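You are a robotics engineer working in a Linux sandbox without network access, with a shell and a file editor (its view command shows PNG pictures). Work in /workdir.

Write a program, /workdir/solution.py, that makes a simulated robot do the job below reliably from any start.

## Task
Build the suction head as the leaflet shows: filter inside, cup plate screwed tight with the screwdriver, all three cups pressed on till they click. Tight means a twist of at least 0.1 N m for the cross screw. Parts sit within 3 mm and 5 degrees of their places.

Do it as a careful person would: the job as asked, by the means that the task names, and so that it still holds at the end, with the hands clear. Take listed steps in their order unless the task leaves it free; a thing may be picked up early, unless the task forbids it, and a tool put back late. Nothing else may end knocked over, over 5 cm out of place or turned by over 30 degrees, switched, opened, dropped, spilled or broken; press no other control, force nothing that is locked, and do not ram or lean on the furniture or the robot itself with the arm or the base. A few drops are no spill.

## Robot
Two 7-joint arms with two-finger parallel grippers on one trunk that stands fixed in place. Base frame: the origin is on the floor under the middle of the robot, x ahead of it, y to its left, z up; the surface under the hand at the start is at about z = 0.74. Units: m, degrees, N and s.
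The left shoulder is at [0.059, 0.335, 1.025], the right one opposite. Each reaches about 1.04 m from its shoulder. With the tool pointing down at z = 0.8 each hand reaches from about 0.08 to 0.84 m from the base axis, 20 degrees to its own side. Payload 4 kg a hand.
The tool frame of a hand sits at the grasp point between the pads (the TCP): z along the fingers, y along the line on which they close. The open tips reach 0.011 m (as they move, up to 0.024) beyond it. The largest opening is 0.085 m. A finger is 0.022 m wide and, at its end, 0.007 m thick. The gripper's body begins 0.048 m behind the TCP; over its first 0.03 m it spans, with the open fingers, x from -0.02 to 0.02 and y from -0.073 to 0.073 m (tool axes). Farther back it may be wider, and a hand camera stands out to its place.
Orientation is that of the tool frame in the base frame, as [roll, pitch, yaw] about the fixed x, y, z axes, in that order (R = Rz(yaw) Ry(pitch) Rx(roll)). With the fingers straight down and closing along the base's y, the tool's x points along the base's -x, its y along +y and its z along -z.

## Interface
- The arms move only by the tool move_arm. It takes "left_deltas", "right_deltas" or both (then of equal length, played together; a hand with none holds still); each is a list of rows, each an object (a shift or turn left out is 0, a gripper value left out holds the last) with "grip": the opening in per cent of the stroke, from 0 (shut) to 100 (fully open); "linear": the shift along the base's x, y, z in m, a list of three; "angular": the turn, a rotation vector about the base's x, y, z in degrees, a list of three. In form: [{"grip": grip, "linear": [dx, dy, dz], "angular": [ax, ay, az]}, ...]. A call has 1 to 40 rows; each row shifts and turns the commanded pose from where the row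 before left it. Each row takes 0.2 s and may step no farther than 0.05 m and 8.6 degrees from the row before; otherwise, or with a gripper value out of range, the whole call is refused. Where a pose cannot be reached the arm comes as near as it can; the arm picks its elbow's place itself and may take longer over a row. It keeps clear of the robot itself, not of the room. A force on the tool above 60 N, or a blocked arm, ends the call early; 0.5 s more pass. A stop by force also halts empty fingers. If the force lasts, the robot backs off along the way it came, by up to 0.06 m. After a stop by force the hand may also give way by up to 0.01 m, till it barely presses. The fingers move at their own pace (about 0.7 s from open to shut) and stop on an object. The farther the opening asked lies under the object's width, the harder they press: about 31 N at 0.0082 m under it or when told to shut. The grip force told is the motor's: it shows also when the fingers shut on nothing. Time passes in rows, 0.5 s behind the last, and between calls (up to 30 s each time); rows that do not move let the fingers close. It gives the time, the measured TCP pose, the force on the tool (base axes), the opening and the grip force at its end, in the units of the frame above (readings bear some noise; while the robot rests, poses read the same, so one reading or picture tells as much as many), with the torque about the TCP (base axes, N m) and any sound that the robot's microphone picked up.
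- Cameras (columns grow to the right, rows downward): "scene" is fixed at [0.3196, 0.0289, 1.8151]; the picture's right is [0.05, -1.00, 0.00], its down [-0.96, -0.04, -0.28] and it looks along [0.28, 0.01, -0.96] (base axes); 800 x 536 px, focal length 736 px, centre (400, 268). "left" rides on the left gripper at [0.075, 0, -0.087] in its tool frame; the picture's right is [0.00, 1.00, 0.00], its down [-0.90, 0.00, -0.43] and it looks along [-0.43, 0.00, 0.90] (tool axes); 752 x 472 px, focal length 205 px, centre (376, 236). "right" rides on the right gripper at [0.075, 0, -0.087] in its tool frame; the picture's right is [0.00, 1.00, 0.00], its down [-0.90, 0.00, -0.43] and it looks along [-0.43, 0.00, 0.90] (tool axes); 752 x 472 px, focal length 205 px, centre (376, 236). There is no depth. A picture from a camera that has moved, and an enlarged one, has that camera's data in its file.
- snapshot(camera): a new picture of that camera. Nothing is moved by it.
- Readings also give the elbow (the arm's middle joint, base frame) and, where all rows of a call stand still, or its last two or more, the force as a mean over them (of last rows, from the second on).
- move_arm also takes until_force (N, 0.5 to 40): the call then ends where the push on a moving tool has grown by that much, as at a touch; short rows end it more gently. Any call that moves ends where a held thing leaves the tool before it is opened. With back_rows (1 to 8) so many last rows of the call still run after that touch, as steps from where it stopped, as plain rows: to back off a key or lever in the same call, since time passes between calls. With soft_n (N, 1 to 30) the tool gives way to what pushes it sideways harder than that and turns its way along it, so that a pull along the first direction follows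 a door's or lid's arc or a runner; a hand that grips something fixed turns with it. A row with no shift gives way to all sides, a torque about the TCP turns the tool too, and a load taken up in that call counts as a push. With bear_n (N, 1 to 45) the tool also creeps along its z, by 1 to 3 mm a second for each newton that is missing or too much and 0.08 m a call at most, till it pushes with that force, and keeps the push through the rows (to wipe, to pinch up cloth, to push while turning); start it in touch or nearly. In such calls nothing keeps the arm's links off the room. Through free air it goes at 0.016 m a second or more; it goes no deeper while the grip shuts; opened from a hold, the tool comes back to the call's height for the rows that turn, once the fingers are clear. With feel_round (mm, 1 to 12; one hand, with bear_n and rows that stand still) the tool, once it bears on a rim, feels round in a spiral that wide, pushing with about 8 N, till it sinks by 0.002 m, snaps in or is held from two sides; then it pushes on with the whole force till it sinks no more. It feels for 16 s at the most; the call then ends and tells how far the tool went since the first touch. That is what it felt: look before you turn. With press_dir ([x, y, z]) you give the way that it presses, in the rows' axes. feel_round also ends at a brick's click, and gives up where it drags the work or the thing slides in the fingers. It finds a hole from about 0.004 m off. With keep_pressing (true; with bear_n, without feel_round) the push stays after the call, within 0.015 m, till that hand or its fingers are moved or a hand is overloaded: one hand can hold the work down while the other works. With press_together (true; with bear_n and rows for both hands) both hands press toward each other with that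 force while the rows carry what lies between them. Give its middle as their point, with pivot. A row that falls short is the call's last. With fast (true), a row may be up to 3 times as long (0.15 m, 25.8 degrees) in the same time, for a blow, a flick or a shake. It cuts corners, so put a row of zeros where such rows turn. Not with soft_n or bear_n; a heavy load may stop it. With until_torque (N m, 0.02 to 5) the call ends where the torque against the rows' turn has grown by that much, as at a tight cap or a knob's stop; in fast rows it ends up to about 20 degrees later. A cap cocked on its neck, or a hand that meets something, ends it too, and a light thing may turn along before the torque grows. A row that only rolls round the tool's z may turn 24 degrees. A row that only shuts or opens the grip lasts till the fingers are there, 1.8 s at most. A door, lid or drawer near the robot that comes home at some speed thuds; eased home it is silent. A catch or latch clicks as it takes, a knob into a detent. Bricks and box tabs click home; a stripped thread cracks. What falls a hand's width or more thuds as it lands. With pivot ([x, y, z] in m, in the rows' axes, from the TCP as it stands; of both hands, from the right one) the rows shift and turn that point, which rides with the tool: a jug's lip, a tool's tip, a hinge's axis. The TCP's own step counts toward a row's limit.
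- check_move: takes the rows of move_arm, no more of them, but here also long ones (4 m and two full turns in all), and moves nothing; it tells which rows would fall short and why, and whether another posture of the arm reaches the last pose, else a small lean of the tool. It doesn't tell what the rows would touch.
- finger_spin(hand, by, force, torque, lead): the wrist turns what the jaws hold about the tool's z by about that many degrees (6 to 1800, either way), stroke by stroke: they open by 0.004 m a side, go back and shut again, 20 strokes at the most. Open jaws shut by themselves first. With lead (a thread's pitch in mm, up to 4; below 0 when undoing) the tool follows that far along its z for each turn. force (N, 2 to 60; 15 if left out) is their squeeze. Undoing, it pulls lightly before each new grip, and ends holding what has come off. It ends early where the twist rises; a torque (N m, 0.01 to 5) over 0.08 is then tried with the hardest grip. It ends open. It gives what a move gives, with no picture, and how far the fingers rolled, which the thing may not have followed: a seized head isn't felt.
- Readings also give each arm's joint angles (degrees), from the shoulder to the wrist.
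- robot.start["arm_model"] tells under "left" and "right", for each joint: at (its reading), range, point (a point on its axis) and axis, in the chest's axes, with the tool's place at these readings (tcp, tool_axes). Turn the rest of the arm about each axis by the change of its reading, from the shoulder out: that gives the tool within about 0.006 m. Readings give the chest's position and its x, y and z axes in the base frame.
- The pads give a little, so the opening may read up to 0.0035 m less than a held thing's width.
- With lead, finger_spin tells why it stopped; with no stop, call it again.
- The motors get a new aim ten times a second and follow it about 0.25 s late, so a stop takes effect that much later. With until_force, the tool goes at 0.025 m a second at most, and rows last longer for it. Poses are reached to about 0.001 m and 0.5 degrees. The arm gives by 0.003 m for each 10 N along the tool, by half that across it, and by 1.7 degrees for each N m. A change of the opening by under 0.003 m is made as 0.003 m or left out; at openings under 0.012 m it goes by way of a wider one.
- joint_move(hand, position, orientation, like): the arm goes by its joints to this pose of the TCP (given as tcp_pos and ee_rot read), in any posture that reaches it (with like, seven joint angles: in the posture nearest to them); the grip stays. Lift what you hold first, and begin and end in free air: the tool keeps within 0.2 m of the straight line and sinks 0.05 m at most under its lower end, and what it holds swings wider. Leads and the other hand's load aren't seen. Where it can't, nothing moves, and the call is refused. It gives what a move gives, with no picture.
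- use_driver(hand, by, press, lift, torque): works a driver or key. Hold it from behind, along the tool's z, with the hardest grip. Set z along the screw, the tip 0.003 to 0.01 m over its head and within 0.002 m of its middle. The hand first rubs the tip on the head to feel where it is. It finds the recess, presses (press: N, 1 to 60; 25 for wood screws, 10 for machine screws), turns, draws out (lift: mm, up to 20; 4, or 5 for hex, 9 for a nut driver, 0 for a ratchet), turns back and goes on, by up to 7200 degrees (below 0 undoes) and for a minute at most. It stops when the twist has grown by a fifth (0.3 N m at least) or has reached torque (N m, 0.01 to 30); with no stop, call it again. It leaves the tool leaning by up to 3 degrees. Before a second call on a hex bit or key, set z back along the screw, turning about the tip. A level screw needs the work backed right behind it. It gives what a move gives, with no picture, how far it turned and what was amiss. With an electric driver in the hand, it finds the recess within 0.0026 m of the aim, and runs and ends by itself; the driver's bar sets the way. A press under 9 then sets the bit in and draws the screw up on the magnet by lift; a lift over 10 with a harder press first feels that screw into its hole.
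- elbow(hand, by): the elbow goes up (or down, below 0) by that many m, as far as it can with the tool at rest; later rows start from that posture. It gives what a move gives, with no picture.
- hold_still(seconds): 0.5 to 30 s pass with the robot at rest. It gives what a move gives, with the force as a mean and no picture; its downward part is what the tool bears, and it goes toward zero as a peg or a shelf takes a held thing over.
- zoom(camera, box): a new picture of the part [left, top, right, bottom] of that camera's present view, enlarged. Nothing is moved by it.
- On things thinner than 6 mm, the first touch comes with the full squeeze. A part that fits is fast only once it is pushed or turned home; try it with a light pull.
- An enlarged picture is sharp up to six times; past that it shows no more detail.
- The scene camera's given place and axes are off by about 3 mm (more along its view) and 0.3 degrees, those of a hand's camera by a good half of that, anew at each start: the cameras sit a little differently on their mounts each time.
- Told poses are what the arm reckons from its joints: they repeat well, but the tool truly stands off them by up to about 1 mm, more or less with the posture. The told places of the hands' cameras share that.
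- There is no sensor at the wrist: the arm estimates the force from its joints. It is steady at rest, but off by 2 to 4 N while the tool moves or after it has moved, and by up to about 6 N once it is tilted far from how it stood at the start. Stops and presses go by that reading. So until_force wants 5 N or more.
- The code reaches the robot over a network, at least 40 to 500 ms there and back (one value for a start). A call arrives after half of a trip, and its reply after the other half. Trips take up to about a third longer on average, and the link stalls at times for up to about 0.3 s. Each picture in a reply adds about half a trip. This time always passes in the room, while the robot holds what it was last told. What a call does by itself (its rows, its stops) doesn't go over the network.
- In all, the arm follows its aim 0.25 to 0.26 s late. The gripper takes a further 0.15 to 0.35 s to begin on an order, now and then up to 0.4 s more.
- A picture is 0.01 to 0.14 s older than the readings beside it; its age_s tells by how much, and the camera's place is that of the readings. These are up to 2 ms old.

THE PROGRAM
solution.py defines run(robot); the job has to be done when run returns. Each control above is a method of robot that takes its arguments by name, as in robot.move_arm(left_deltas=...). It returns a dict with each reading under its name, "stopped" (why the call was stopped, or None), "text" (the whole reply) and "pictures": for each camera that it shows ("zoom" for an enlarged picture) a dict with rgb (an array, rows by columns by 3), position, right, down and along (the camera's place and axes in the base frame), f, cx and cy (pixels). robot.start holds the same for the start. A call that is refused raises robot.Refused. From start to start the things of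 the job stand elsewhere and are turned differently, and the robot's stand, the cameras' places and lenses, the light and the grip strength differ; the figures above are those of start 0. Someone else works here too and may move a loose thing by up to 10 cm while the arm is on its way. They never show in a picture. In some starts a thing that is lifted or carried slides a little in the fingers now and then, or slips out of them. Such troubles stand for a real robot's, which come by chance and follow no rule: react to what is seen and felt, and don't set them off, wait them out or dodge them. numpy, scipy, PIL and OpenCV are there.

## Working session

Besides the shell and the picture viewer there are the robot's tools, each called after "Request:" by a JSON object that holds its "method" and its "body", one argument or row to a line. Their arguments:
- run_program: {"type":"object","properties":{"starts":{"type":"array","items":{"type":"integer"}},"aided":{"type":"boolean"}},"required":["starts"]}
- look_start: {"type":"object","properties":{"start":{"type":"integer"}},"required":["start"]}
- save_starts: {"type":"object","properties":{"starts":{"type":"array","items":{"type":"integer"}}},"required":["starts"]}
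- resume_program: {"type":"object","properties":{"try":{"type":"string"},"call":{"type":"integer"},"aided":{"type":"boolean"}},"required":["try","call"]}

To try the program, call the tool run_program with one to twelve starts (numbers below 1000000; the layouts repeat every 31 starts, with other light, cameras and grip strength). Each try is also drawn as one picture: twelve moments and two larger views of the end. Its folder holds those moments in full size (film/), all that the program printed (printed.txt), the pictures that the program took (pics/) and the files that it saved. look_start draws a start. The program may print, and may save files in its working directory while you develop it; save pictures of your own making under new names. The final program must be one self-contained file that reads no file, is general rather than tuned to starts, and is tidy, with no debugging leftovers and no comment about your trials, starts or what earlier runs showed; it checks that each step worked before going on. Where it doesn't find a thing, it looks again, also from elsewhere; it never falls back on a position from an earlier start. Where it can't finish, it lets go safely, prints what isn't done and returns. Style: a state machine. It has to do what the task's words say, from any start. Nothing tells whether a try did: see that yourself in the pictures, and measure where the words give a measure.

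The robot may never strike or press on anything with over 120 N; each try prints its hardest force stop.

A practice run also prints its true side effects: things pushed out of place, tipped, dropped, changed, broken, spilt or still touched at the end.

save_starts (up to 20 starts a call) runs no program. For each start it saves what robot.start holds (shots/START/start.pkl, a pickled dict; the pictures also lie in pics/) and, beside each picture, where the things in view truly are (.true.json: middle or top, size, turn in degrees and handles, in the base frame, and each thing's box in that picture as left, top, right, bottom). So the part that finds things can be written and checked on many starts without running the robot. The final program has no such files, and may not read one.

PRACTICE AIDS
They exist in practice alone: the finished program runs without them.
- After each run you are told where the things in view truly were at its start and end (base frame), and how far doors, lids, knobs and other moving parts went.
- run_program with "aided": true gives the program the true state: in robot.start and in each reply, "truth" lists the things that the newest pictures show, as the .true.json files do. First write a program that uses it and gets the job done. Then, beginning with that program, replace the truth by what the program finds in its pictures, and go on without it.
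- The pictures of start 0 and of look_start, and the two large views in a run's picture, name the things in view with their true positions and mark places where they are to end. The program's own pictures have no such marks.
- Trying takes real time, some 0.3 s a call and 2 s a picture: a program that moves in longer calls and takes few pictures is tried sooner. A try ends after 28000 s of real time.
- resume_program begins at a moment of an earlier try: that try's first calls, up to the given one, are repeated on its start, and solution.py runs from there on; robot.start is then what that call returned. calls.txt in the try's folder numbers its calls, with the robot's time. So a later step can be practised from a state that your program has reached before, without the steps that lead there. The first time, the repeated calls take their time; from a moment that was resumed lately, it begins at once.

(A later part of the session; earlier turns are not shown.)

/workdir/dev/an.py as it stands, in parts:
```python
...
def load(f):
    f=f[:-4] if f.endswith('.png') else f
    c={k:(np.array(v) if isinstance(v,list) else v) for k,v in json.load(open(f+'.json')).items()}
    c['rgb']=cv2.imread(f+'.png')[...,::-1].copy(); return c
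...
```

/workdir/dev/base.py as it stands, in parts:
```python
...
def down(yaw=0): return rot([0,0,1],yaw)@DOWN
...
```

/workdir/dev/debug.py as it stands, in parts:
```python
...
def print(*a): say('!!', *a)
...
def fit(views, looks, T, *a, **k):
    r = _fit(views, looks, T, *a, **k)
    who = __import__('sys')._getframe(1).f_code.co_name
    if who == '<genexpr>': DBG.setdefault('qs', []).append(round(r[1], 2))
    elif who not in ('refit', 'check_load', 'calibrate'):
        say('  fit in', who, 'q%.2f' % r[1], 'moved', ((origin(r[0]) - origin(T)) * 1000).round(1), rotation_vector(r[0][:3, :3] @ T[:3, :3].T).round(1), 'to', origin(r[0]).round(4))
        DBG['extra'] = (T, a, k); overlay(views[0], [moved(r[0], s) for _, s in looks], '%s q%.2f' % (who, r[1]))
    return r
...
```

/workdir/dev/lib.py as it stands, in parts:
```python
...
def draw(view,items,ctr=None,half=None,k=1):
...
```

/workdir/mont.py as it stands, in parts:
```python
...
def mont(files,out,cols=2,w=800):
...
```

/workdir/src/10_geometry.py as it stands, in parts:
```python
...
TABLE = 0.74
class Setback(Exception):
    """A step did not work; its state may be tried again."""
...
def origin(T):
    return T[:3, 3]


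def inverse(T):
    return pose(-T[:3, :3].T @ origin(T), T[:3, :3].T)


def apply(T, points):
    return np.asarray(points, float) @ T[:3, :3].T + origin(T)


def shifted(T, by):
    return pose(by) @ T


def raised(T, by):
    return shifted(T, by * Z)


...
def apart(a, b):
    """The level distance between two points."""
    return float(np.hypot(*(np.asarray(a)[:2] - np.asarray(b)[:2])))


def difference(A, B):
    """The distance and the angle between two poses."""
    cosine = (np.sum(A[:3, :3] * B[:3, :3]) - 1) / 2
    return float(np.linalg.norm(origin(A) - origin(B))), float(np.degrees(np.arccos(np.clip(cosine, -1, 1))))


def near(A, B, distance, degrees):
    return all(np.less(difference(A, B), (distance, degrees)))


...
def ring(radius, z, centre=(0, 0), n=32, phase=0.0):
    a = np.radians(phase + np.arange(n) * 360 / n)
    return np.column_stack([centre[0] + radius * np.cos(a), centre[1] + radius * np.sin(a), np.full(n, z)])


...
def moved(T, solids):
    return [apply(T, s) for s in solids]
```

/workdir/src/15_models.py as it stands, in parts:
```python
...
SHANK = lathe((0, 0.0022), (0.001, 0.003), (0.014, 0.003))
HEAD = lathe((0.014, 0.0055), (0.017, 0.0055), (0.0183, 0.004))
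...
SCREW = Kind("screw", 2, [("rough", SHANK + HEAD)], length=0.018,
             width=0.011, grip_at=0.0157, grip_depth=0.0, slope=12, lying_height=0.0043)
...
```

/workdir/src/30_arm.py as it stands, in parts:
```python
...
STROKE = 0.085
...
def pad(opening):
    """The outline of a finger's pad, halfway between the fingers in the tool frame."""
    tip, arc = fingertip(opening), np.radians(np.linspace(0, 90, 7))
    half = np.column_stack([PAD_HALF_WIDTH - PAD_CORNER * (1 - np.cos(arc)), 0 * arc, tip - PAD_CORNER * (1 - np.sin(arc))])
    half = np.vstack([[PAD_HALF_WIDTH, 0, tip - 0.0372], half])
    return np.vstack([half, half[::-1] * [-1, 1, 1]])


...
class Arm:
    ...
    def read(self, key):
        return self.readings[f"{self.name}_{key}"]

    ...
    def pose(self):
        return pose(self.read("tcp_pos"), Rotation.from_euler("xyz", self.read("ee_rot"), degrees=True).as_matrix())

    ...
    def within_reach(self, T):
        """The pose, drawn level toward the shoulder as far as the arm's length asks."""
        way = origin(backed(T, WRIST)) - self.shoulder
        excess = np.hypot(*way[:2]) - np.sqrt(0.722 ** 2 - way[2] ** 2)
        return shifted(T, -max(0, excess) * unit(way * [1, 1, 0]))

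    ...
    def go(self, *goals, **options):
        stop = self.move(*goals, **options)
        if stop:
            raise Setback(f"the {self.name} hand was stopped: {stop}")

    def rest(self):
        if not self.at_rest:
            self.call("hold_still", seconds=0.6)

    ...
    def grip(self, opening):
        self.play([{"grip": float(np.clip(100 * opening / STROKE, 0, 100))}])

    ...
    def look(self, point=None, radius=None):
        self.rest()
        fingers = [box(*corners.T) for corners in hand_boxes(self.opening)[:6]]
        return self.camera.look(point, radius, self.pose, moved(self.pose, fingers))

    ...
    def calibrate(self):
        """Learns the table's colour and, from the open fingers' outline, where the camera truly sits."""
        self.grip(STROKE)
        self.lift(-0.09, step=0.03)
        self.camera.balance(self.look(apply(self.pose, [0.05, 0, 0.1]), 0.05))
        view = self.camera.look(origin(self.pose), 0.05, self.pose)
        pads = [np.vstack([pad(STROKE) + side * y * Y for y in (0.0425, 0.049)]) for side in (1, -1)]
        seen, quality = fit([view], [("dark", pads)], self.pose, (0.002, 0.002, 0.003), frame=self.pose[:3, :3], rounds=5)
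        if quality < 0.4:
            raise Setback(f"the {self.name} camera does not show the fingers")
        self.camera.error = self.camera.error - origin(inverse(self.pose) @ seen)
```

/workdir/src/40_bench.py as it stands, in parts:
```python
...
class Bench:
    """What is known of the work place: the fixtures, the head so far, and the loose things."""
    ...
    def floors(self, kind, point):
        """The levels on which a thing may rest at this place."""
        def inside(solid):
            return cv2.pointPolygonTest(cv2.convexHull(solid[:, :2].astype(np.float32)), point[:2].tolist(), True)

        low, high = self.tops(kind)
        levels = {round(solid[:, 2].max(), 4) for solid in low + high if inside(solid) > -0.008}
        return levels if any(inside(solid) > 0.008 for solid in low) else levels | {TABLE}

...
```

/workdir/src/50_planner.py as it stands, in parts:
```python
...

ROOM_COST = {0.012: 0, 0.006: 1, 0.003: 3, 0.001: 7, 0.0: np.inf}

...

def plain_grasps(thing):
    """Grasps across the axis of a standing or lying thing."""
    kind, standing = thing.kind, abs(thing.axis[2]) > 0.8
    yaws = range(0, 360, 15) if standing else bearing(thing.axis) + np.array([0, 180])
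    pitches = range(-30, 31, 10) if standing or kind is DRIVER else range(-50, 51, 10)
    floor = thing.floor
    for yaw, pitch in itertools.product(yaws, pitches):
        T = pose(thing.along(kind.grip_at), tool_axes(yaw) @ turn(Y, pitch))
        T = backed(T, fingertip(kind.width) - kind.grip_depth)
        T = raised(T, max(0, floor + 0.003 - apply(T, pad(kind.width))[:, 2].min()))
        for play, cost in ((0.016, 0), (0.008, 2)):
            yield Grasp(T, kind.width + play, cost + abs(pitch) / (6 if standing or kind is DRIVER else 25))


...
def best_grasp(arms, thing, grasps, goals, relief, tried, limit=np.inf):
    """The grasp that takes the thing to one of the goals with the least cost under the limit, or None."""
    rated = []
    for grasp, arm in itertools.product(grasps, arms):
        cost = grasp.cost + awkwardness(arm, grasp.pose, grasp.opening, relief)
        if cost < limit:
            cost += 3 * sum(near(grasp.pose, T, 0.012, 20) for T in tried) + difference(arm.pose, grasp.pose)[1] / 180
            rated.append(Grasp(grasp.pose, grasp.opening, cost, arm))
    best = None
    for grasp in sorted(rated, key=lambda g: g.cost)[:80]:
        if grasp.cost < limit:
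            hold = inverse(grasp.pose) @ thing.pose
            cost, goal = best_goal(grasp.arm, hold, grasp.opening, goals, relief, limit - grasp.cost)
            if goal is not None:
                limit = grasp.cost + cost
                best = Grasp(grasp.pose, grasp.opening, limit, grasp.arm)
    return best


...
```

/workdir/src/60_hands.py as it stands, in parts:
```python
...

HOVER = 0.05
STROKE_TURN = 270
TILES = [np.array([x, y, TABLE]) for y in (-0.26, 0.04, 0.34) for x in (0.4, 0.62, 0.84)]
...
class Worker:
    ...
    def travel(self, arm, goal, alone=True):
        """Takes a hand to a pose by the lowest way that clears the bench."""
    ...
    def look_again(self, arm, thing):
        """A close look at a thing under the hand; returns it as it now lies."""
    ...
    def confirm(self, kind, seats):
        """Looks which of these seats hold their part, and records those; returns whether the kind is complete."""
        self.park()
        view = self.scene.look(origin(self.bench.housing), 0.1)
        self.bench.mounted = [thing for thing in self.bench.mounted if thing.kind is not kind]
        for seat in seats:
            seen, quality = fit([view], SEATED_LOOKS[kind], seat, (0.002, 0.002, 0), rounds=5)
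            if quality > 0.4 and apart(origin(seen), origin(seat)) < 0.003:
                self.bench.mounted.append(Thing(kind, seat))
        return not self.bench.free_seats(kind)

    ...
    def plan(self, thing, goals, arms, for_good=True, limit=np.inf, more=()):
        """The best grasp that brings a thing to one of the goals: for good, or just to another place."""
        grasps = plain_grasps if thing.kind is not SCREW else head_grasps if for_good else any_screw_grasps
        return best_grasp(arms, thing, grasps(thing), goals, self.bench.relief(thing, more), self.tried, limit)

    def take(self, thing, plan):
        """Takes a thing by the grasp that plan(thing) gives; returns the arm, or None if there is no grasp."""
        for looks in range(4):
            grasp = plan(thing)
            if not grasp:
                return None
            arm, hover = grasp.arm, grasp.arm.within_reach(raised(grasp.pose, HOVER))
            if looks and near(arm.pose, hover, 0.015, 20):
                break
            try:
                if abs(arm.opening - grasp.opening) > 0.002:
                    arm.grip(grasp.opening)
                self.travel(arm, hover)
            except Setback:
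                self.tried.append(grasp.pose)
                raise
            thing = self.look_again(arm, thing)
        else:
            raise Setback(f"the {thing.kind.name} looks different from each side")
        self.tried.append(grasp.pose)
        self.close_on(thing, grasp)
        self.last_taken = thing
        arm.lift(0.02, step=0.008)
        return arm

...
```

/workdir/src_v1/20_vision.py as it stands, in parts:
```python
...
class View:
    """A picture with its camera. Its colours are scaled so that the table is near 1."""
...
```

View /workdir/v/a.png

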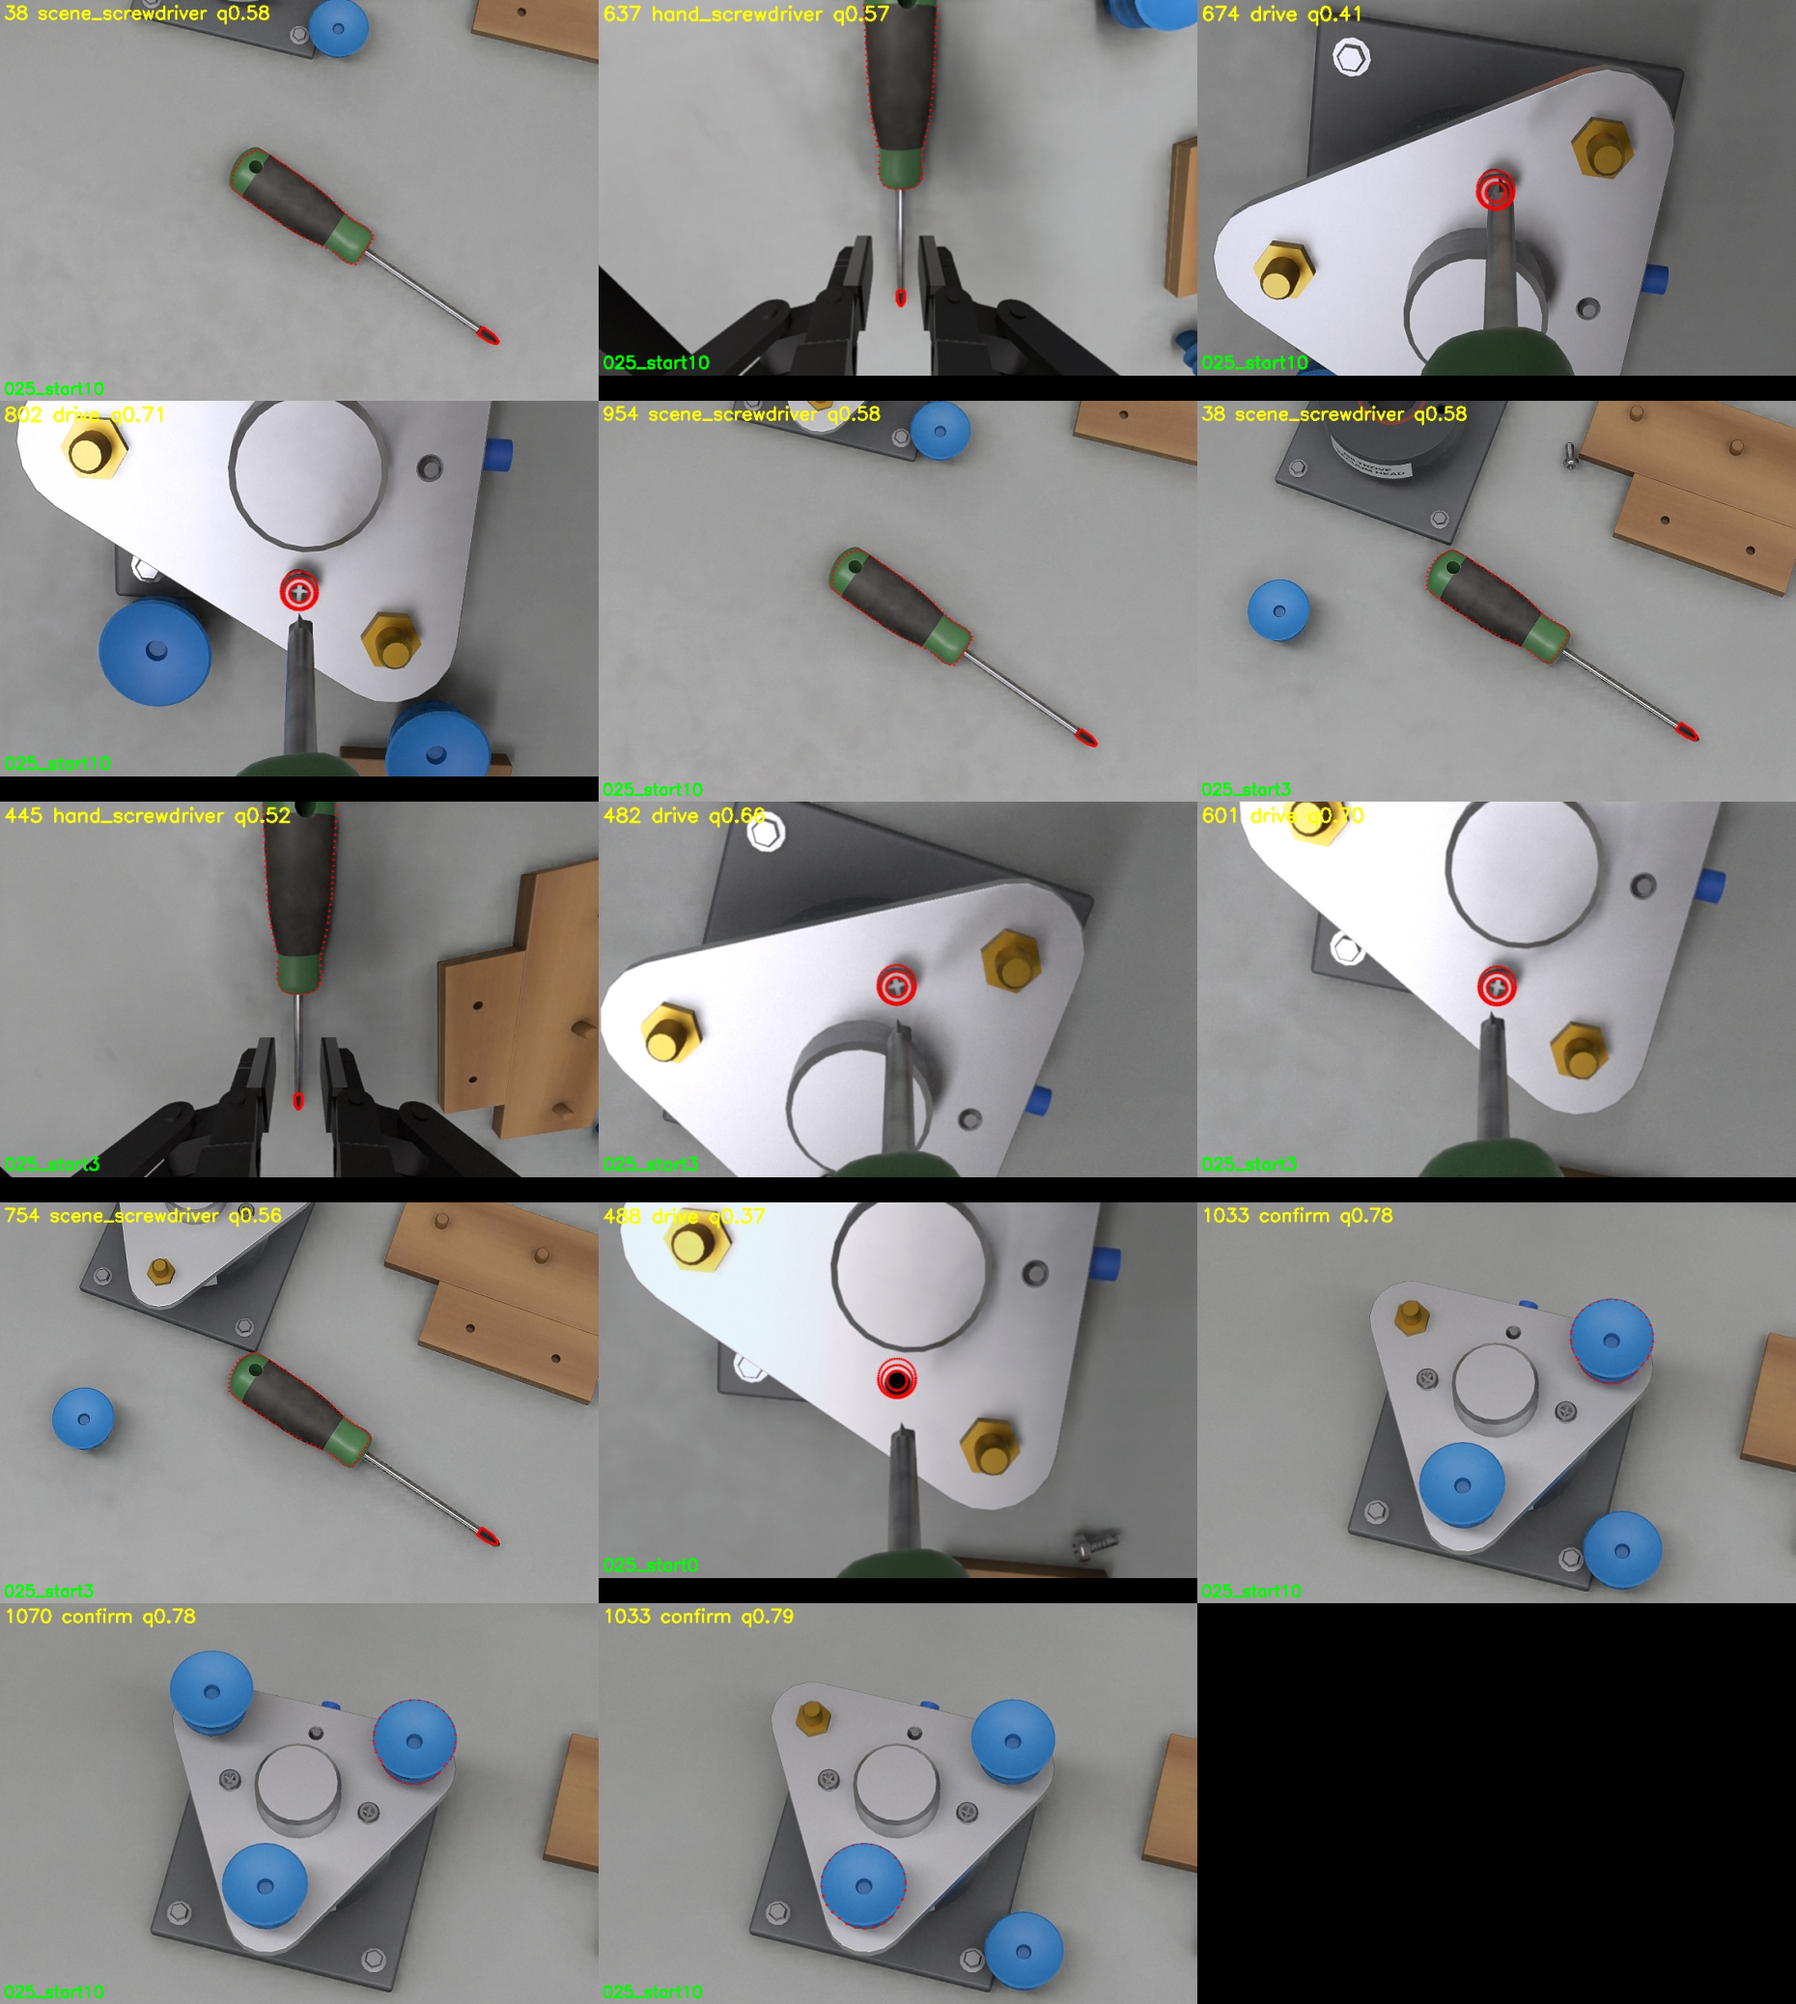

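```bash
cd /workdir && sed -n '/STATE return_driver/,$p' runs/025_start10/log.txt | cut -c1-200 | grep -v confirm; grep -n "bear_n': [12][047]," runs/025_start10/moves.txt | grep -v torque | cut -c1-220
```

```text
[925 1782s] STATE return_driver
[932 1793s]   fit in hand_over q0.57 moved [-1.5  0.7  0.3] [-1.3 -0.4  0.4] to [0.4182 0.0179 0.8847]
[950 1829s]  put down [ 0.462  -0.1013  0.8178] yaw -110 lean 0@-47
[954 1832s]   see(scene) screwdriver q0.58 at [ 0.4656 -0.086   0.7548] tilt 87
[954 1832s] STATE press_cup
[961 1841s]   see(hand) cup q0.66 at [ 0.6513 -0.3119  0.758 ] tilt 0 | off [0.3 0.1 0. ] tilt 0 yaw 115.0
[961 1841s]  grasp cup right [ 0.6513 -0.3119  0.7791] yaw -90 lean 0@-180 open 0.055 cost 0.0
[974 1862s]   closed 0.0268 off [-0.5  0.4  1.7] q [13.8, 54.8, 24.3, 73.5, -23.9, 56.6, 104.7]
[979 1870s]   load cup q0.64 at [0.5931 0.0403 0.877 ] tilt 2 | off [ 0.1 -0.7 -0. ] tilt 1 yaw 116.0 moved [-0.3 -0.2  1.3] [ 0.  -1.7 -0.3] open 0.0268
[979 1870s]   fit in bring q0.63 moved [-0.4 -0.6  0. ] [0. 0. 0.] to [0.5919 0.0404 0.828 ]
[979 1870s]  set_in [0.592  0.0405 0.8691] yaw -90 lean 1@-102 q [44.3, 55.1, 26.3, 48.1, -21.2, 80.4, 65.4]
[985 1879s]    poke True [-0.6 -0.9  6.2] [-1.0, 0.5, 0.5]
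[986 1881s]    press 14 False [-4.1, -1.2, 12.9] [0.5921 0.0416 0.8305]
[987 1883s]    press 20 False [0.7, 0.1, 13.7] [0.5963 0.0427 0.8241]
[988 1884s]     ['heard: snap']
[988 1884s]    press 27 True [-3.5, -0.3, 17.3] [0.5939 0.043  0.8086]
[992 1892s] STATE press_cup
[1001 1905s]   see(hand) cup q0.66 at [ 0.7092 -0.0728  0.758 ] tilt 0 | off [0.2 0.2 0. ] tilt 0 yaw 133.0
[1001 1905s]  grasp cup right [ 0.7092 -0.0742  0.779 ] yaw -90 lean 10@-90 open 0.055 cost 1.7
[1014 1925s]   closed 0.026 off [-0.2  0.6  1.7] q [25.1, 66.7, 24.3, 45.7, -34.4, 69.9, 87.0]
[1019 1935s]   load cup q0.60 at [ 0.6787 -0.0087  0.8809] tilt 1 | off [0.7 0.3 0.9] tilt 4 yaw 6.0 moved [-0.3 -0.1 -3. ] [ 0.1  1.4 -0.3] open 0.026
[1019 1935s]   fit in bring q0.63 moved [-0.6  0.3  0. ] [0. 0. 0.] to [ 0.6785 -0.0092  0.828 ]
[1019 1935s]  set_in [ 0.6784 -0.0092  0.8646] yaw 150 lean 9@147 q [45.9, 63.3, 53.5, 40.3, -38.4, 82.9, -45.1]
[1024 1943s]    poke True [ 0.5 -0.3  5.8] [1.1, 0.2, -0.9]
[1025 1945s]    press 14 False [-1.1, -1.3, 14.0] [ 0.6793 -0.0093  0.8324]
[1026 1947s]     ['heard: snap']
[1026 1947s]    press 20 True [-3.6, -3.8, 18.5] [ 0.6799 -0.0098  0.8277]
[1030 1954s] STATE press_cup
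[1038 1967s]   see(hand) cup q0.59 at [ 0.6042 -0.0357  0.758 ] tilt 0 | off [1.2 1.3 0. ] tilt 0 yaw -30.0
[1038 1967s]  grasp cup left [ 0.6035 -0.0369  0.779 ] yaw 60 lean 10@-120 open 0.055 cost 1.7
[1050 1986s]   closed 0.0272 off [0.1 0.3 2.5] q [22.1, 71.8, -52.1, 50.7, 59.5, 80.3, 56.6]
[1055 1994s]   load cup q0.65 at [0.6793 0.0917 0.8774] tilt 2 | off [1.3 1.7 0.4] tilt 2 yaw -31.0 moved [0.3 0.1 0.2] [-1.4 -1.5  0.3] open 0.0395
[1055 1994s]   fit in bring q0.59 moved [0.3 1.1 0. ] [0. 0. 0.] to [0.6798 0.0921 0.828 ]
[1055 1994s]  set_in [0.6796 0.092  0.8679] yaw 60 lean 8@-131 q [10.3, 64.2, -54.9, 43.4, 56.9, 90.0, 75.3]
[1061 2003s]    poke True [-0.3 -0.7  7.8] [0.6, -1.5, -0.4]
[1062 2005s]    press 14 False [-4.1, 1.4, 12.6] [0.6799 0.0913 0.8324]
[1063 2007s]     ['heard: snap']
[1063 2007s]    press 20 True [-3.2, 1.0, 17.9] [0.6811 0.0909 0.8261]
[1067 2014s] STATE press_cup
[1070 2018s] !! The suction head is built.
[1070 2018s] cpu 78
497:986 move_arm right 6 {'bear_n': 14, 'press_dir': [0, 0, -1]} [] [0.5921, 0.0414, 0.8716] [179.5, -1.9, 89.7] F [-4.1, -1.2, 12.9] w 0.0391 27.9 [43.7, 55.0, 24.6, 53.6, -22.3, 73.8, 66.7] 
498:987 move_arm right 6 {'bear_n': 20, 'press_dir': [0, 0, -1]} [] [0.5958, 0.0424, 0.8652] [178.8, -2.0, 89.8] F [0.7, 0.1, 13.7] w 0.0384 28.1 [43.8, 55.3, 24.6, 54.1, -22.2, 72.4, 66.8] 
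499:988 move_arm right 6 {'bear_n': 27, 'press_dir': [0, 0, -1]} [] [0.5935, 0.0427, 0.8497] [179.0, -2.1, 89.8] F [-3.5, -0.3, 17.3] w 0.0401 24.0 [43.9, 56.0, 24.0, 55.7, -22.4, 70.3, 67.1] 
519:1025 move_arm right 6 {'bear_n': 14, 'press_dir': [0, 0, -1]} [] [0.6789, -0.0094, 0.869] [180.0, -9.1, -30.5] F [-1.1, -1.3, 14.0] w 0.0376 27.3 [45.6, 64.8, 51.7, 42.6, -39.0, 79.8, -44.7] 
520:1026 move_arm right 6 {'bear_n': 20, 'press_dir': [0, 0, -1]} [] [0.6795, -0.0099, 0.8643] [180.0, -9.1, -30.5] F [-3.6, -3.8, 18.5] w 0.0376 27.4 [45.5, 65.1, 51.5, 42.9, -39.0, 79.2, -44.6] 
539:1062 move_arm left 6 {'bear_n': 14, 'press_dir': [0, 0, -1]} [] [0.6795, 0.0914, 0.8723] [-178.0, 8.1, -119.9] F [-4.1, 1.4, 12.6] w 0.0395 27.7 [7.6, 64.6, -54.8, 49.4, 56.4, 83.8, 72.8] 
540:1063 move_arm left 6 {'bear_n': 20, 'press_dir': [0, 0, -1]} [] [0.6804, 0.0911, 0.866] [-177.5, 8.2, -119.8] F [-3.2, 1.0, 17.9] w 0.0395 27.4 [7.3, 64.8, -54.6, 50.4, 56.6, 82.5, 72.2] 
```

```bash
cd /workdir && python3 - <<'E'
import re
def sub(f,a,b,n=1):
    s=open(f).read(); assert s.count(a)>=1,(f,a); open(f,'w').write(s.replace(a,b,n))
# calibrate
sub('src/30_arm.py','''        view = self.camera.look(origin(self.pose), 0.05, self.pose)
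        pads = [np.vstack([pad(STROKE) + side * y * Y for y in (0.0425, 0.049)]) for side in (1, -1)]
        seen, quality = fit([view], [("dark", pads)], self.pose, (0.002, 0.002, 0.003), frame=self.pose[:3, :3], rounds=5)
        if quality < 0.4:
            raise Setback(f"the {self.name} camera does not show the fingers")
        self.camera.error = self.camera.error - origin(inverse(self.pose) @ seen)
''','''        pads = [np.vstack([pad(STROKE) + side * y * Y for y in (0.0425, 0.049)]) for side in (1, -1)]
        results = []
        for _ in range(2):
            self.go(shifted(self.pose, 0.09 * self.side * Y))
            view = self.camera.look(origin(self.pose), 0.05, self.pose)
            seen, quality = fit([view], [("dark", pads)], self.pose, (0.002, 0.002, 0.003), frame=self.pose[:3, :3], rounds=5)
            results.append((quality, origin(inverse(self.pose) @ seen)))
        quality, offset = max(results, key=lambda result: result[0])
        if quality < 0.25:
            raise Setback(f"the {self.name} camera does not show the fingers")
        self.camera.error = self.camera.error - offset
''')
sub('src/30_arm.py','''            self.go(shifted(self.pose, 0.09 * self.side * Y))
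''','''            self.go(shifted(self.pose, 0.09 * self.side * Y))
            self.rest()
''')
# floors
sub('src/40_bench.py','''        levels = {round(solid[:, 2].max(), 4) for solid in low + high if inside(solid) > -0.008}
        return levels if any(inside(solid) > 0.008 for solid in low) else levels | {TABLE}''',
'''        leeway = 0.002 if kind is SCREW else 0.006
        levels = {round(solid[:, 2].max(), 4) for solid in low + high if inside(solid) > -leeway}
        return levels if any(inside(solid) > leeway for solid in low) else levels | {TABLE}''')
# stay with the grasp under the hand
sub('src/50_planner.py','''            cost += 3 * sum(near(grasp.pose, T, 0.012, 20) for T in tried) + difference(arm.pose, grasp.pose)[1] / 180
''','''            cost += 3 * sum(near(grasp.pose, T, 0.012, 20) for T in tried) + difference(arm.pose, grasp.pose)[1] / 180
            cost -= 3 * hovers(arm, grasp)
''')
sub('src/50_planner.py','''def plain_grasps(thing):''','''def hovers(arm, grasp):
    """Whether the hand stands over a grasp, ready to go down."""
    return near(arm.pose, arm.within_reach(raised(grasp.pose, HOVER)), 0.015, 20)


def plain_grasps(thing):''')
sub('src/50_planner.py','''ROOM_COST =''','''HOVER = 0.05
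ROOM_COST =''')
sub('src/60_hands.py','''HOVER = 0.05
''','')
sub('src/60_hands.py','''        for looks in range(4):
            grasp = plan(thing)
            if not grasp:
                return None
            arm, hover = grasp.arm, grasp.arm.within_reach(raised(grasp.pose, HOVER))
            if looks and near(arm.pose, hover, 0.015, 20):
                break
            try:
                if abs(arm.opening - grasp.opening) > 0.002:
                    arm.grip(grasp.opening)
                self.travel(arm, hover)
            except Setback:
                self.tried.append(grasp.pose)
                raise
            thing = self.look_again(arm, thing)
        else:
            raise Setback(f"the {thing.kind.name} looks different from each side")
''','''        for looks in range(4):
            grasp = plan(thing)
            if not grasp:
                return None
            arm = grasp.arm
            if looks and hovers(arm, grasp):
                break
            try:
                if abs(arm.opening - grasp.opening) > 0.002:
                    arm.grip(grasp.opening)
                self.travel(arm, arm.within_reach(raised(grasp.pose, HOVER)))
            except Setback:
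                self.tried.append(grasp.pose)
                raise
            if looks < 3:
                thing = self.look_again(arm, thing)
''')
sub('src/60_hands.py','''            if quality > 0.4 and apart(origin(seen), origin(seat)) < 0.003:''',
'''            if quality > Bench.LEAST_QUALITY[kind] and apart(origin(seen), origin(seat)) < min(0.003, kind.width / 7):''')
E
cat > dev/c1.py <<'E'
exec(open('/workdir/dev/lib.py').read())
def view_of(d):
    v=View.__new__(View); v.__dict__.update(d['view']); v.rgb=v.rgb.astype(np.float32); return v
ims=[]
for f in sorted(glob.glob('/workdir/runs/02[2-9]*/dbg/*load_screw.pkl')):
    d=pickle.load(open(f,'rb')); v=view_of(d); P,hold,op=d['extra']
    pivot=pose(apply(hold,SCREW.grip_at*Z)); M=inverse(pivot)@hold
    tr=min([u for u in d['truth'] if 'screw'==u['name'][-5:]],key=lambda u:np.linalg.norm(np.array(u['centre'])-apply(P@hold,0.009*Z)))
    s=f.split('/')[3]+' '
    for name,L in (('a',[("grey",SHANK+HEAD)]),('b',[("grey",SHANK+HEAD),("grey",[ring(0.0044,0.0183)])]),('c',[("grey",SHANK+HEAD),("grey",[ring(0.0042,0.0183)]),("grey",[ring(0.0028,0.0183)])])):
        looks=[(n,moved(M,so)) for n,so in L]
        T,q=fit([v],looks,P@pivot,(0.0015,0.0007,0.0002),(1,3,2.5),P[:3,:3],rounds=5)
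        s+=' | %s q%.2f %s'%(name,q,((apply(T@M,0.009*Z)-tr['centre'])*1000).round(1))
        if name=='b': ims.append(draw(v,[moved(T,so) for _,so in looks],origin(T),0.016,380))
    print(s, 'prior',((apply(P@hold,0.009*Z)-tr['centre'])*1000).round(1))
mont(ims,'/workdir/v/a.png',5,380)
E
python3 dev/c1.py
```

```text
022_start0  | a q0.51 [-0.9  0.8 -1.6] | b q0.54 [-0.7  0.8 -1.3] | c q0.43 [-0.7  0.9 -1.2] prior [-1.   0.8 -1.3]
022_start0  | a q0.42 [-1.   0.2 -1. ] | b q0.45 [-0.8  0.2 -0.8] | c q0.38 [-0.8  0.1 -0.6] prior [-0.7  0.5  0.1]
022_start1  | a q0.45 [-0.1  0.8 -0. ] | b q0.46 [0.2 0.8 0.3] | c q0.43 [0.3 0.9 0.6] prior [ 0.4  1.5 -0.3]
022_start1  | a q0.31 [-0.8 -1.  -3.1] | b q0.44 [-0.6 -1.2 -2.7] | c q0.34 [-0.5 -1.  -2.6] prior [-0.3 -1.1 -2.7]
022_start2  | a q0.34 [-2.3 -3.  -1.1] | b q0.51 [-0.8 -1.1  0.9] | c q0.45 [-1.2 -0.8  1. ] prior [-1.1 -1.2  0.7]
022_start2  | a q0.53 [-1.   0.5 -0.4] | b q0.51 [-0.7  0.5 -0.2] | c q0.46 [-0.7  0.6  0. ] prior [-0.7  0.3  1. ]
022_start3  | a q0.47 [ 0.2  0.9 -1. ] | b q0.51 [ 0.5  1.  -0.8] | c q0.42 [ 0.5  1.  -0.6] prior [ 0.2  1.2 -1.1]
022_start3  | a q0.46 [ 0.1 -0.6  1.1] | b q0.44 [ 0.4 -0.7  1.4] | c q0.40 [ 0.4 -0.8  1.5] prior [-0.2 -0.6  1.8]
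025_start0  | a q0.47 [-0.3  0.6 -2.9] | b q0.50 [-0.3  0.7 -2.7] | c q0.40 [-0.3  0.8 -2.6] prior [-0.3  0.6 -2.4]
025_start10  | a q0.36 [-0.3 -0.5 -1. ] | b q0.42 [-0.1 -0.6 -1.1] | c q0.33 [-0.1 -0.6 -0.8] prior [ 0.1 -0.5 -0.2]
025_start10  | a q0.42 [ 0.5 -0.6 -0.9] | b q0.47 [ 0.6 -0.7 -0.7] | c q0.39 [ 0.7 -0.7 -0.7] prior [-0.1 -0.   1.5]
025_start10  | a q0.37 [ 0.4  1.1 -1.8] | b q0.43 [ 0.4  1.2 -1.7] | c q0.34 [ 0.6  1.1 -1.6] prior [ 0.3  0.9 -1.8]
025_start10  | a q0.50 [ 0.2  1.5 -0.8] | b q0.54 [ 0.   1.5 -0.6] | c q0.46 [-0.   1.5 -0.4] prior [-0.6  2.3 -2.1]
025_start3  | a q0.44 [ 0.1  0.9 -0. ] | b q0.46 [0.4 1.  0.1] | c q0.40 [0.3 1.  0.3] prior [ 0.   1.3 -0.2]
025_start3  | a q0.50 [ 0.9 -0.7  0.8] | b q0.49 [ 1.1 -0.8  1. ] | c q0.42 [ 1.1 -0.8  1.3] prior [ 0.6 -0.6  1.6]
```

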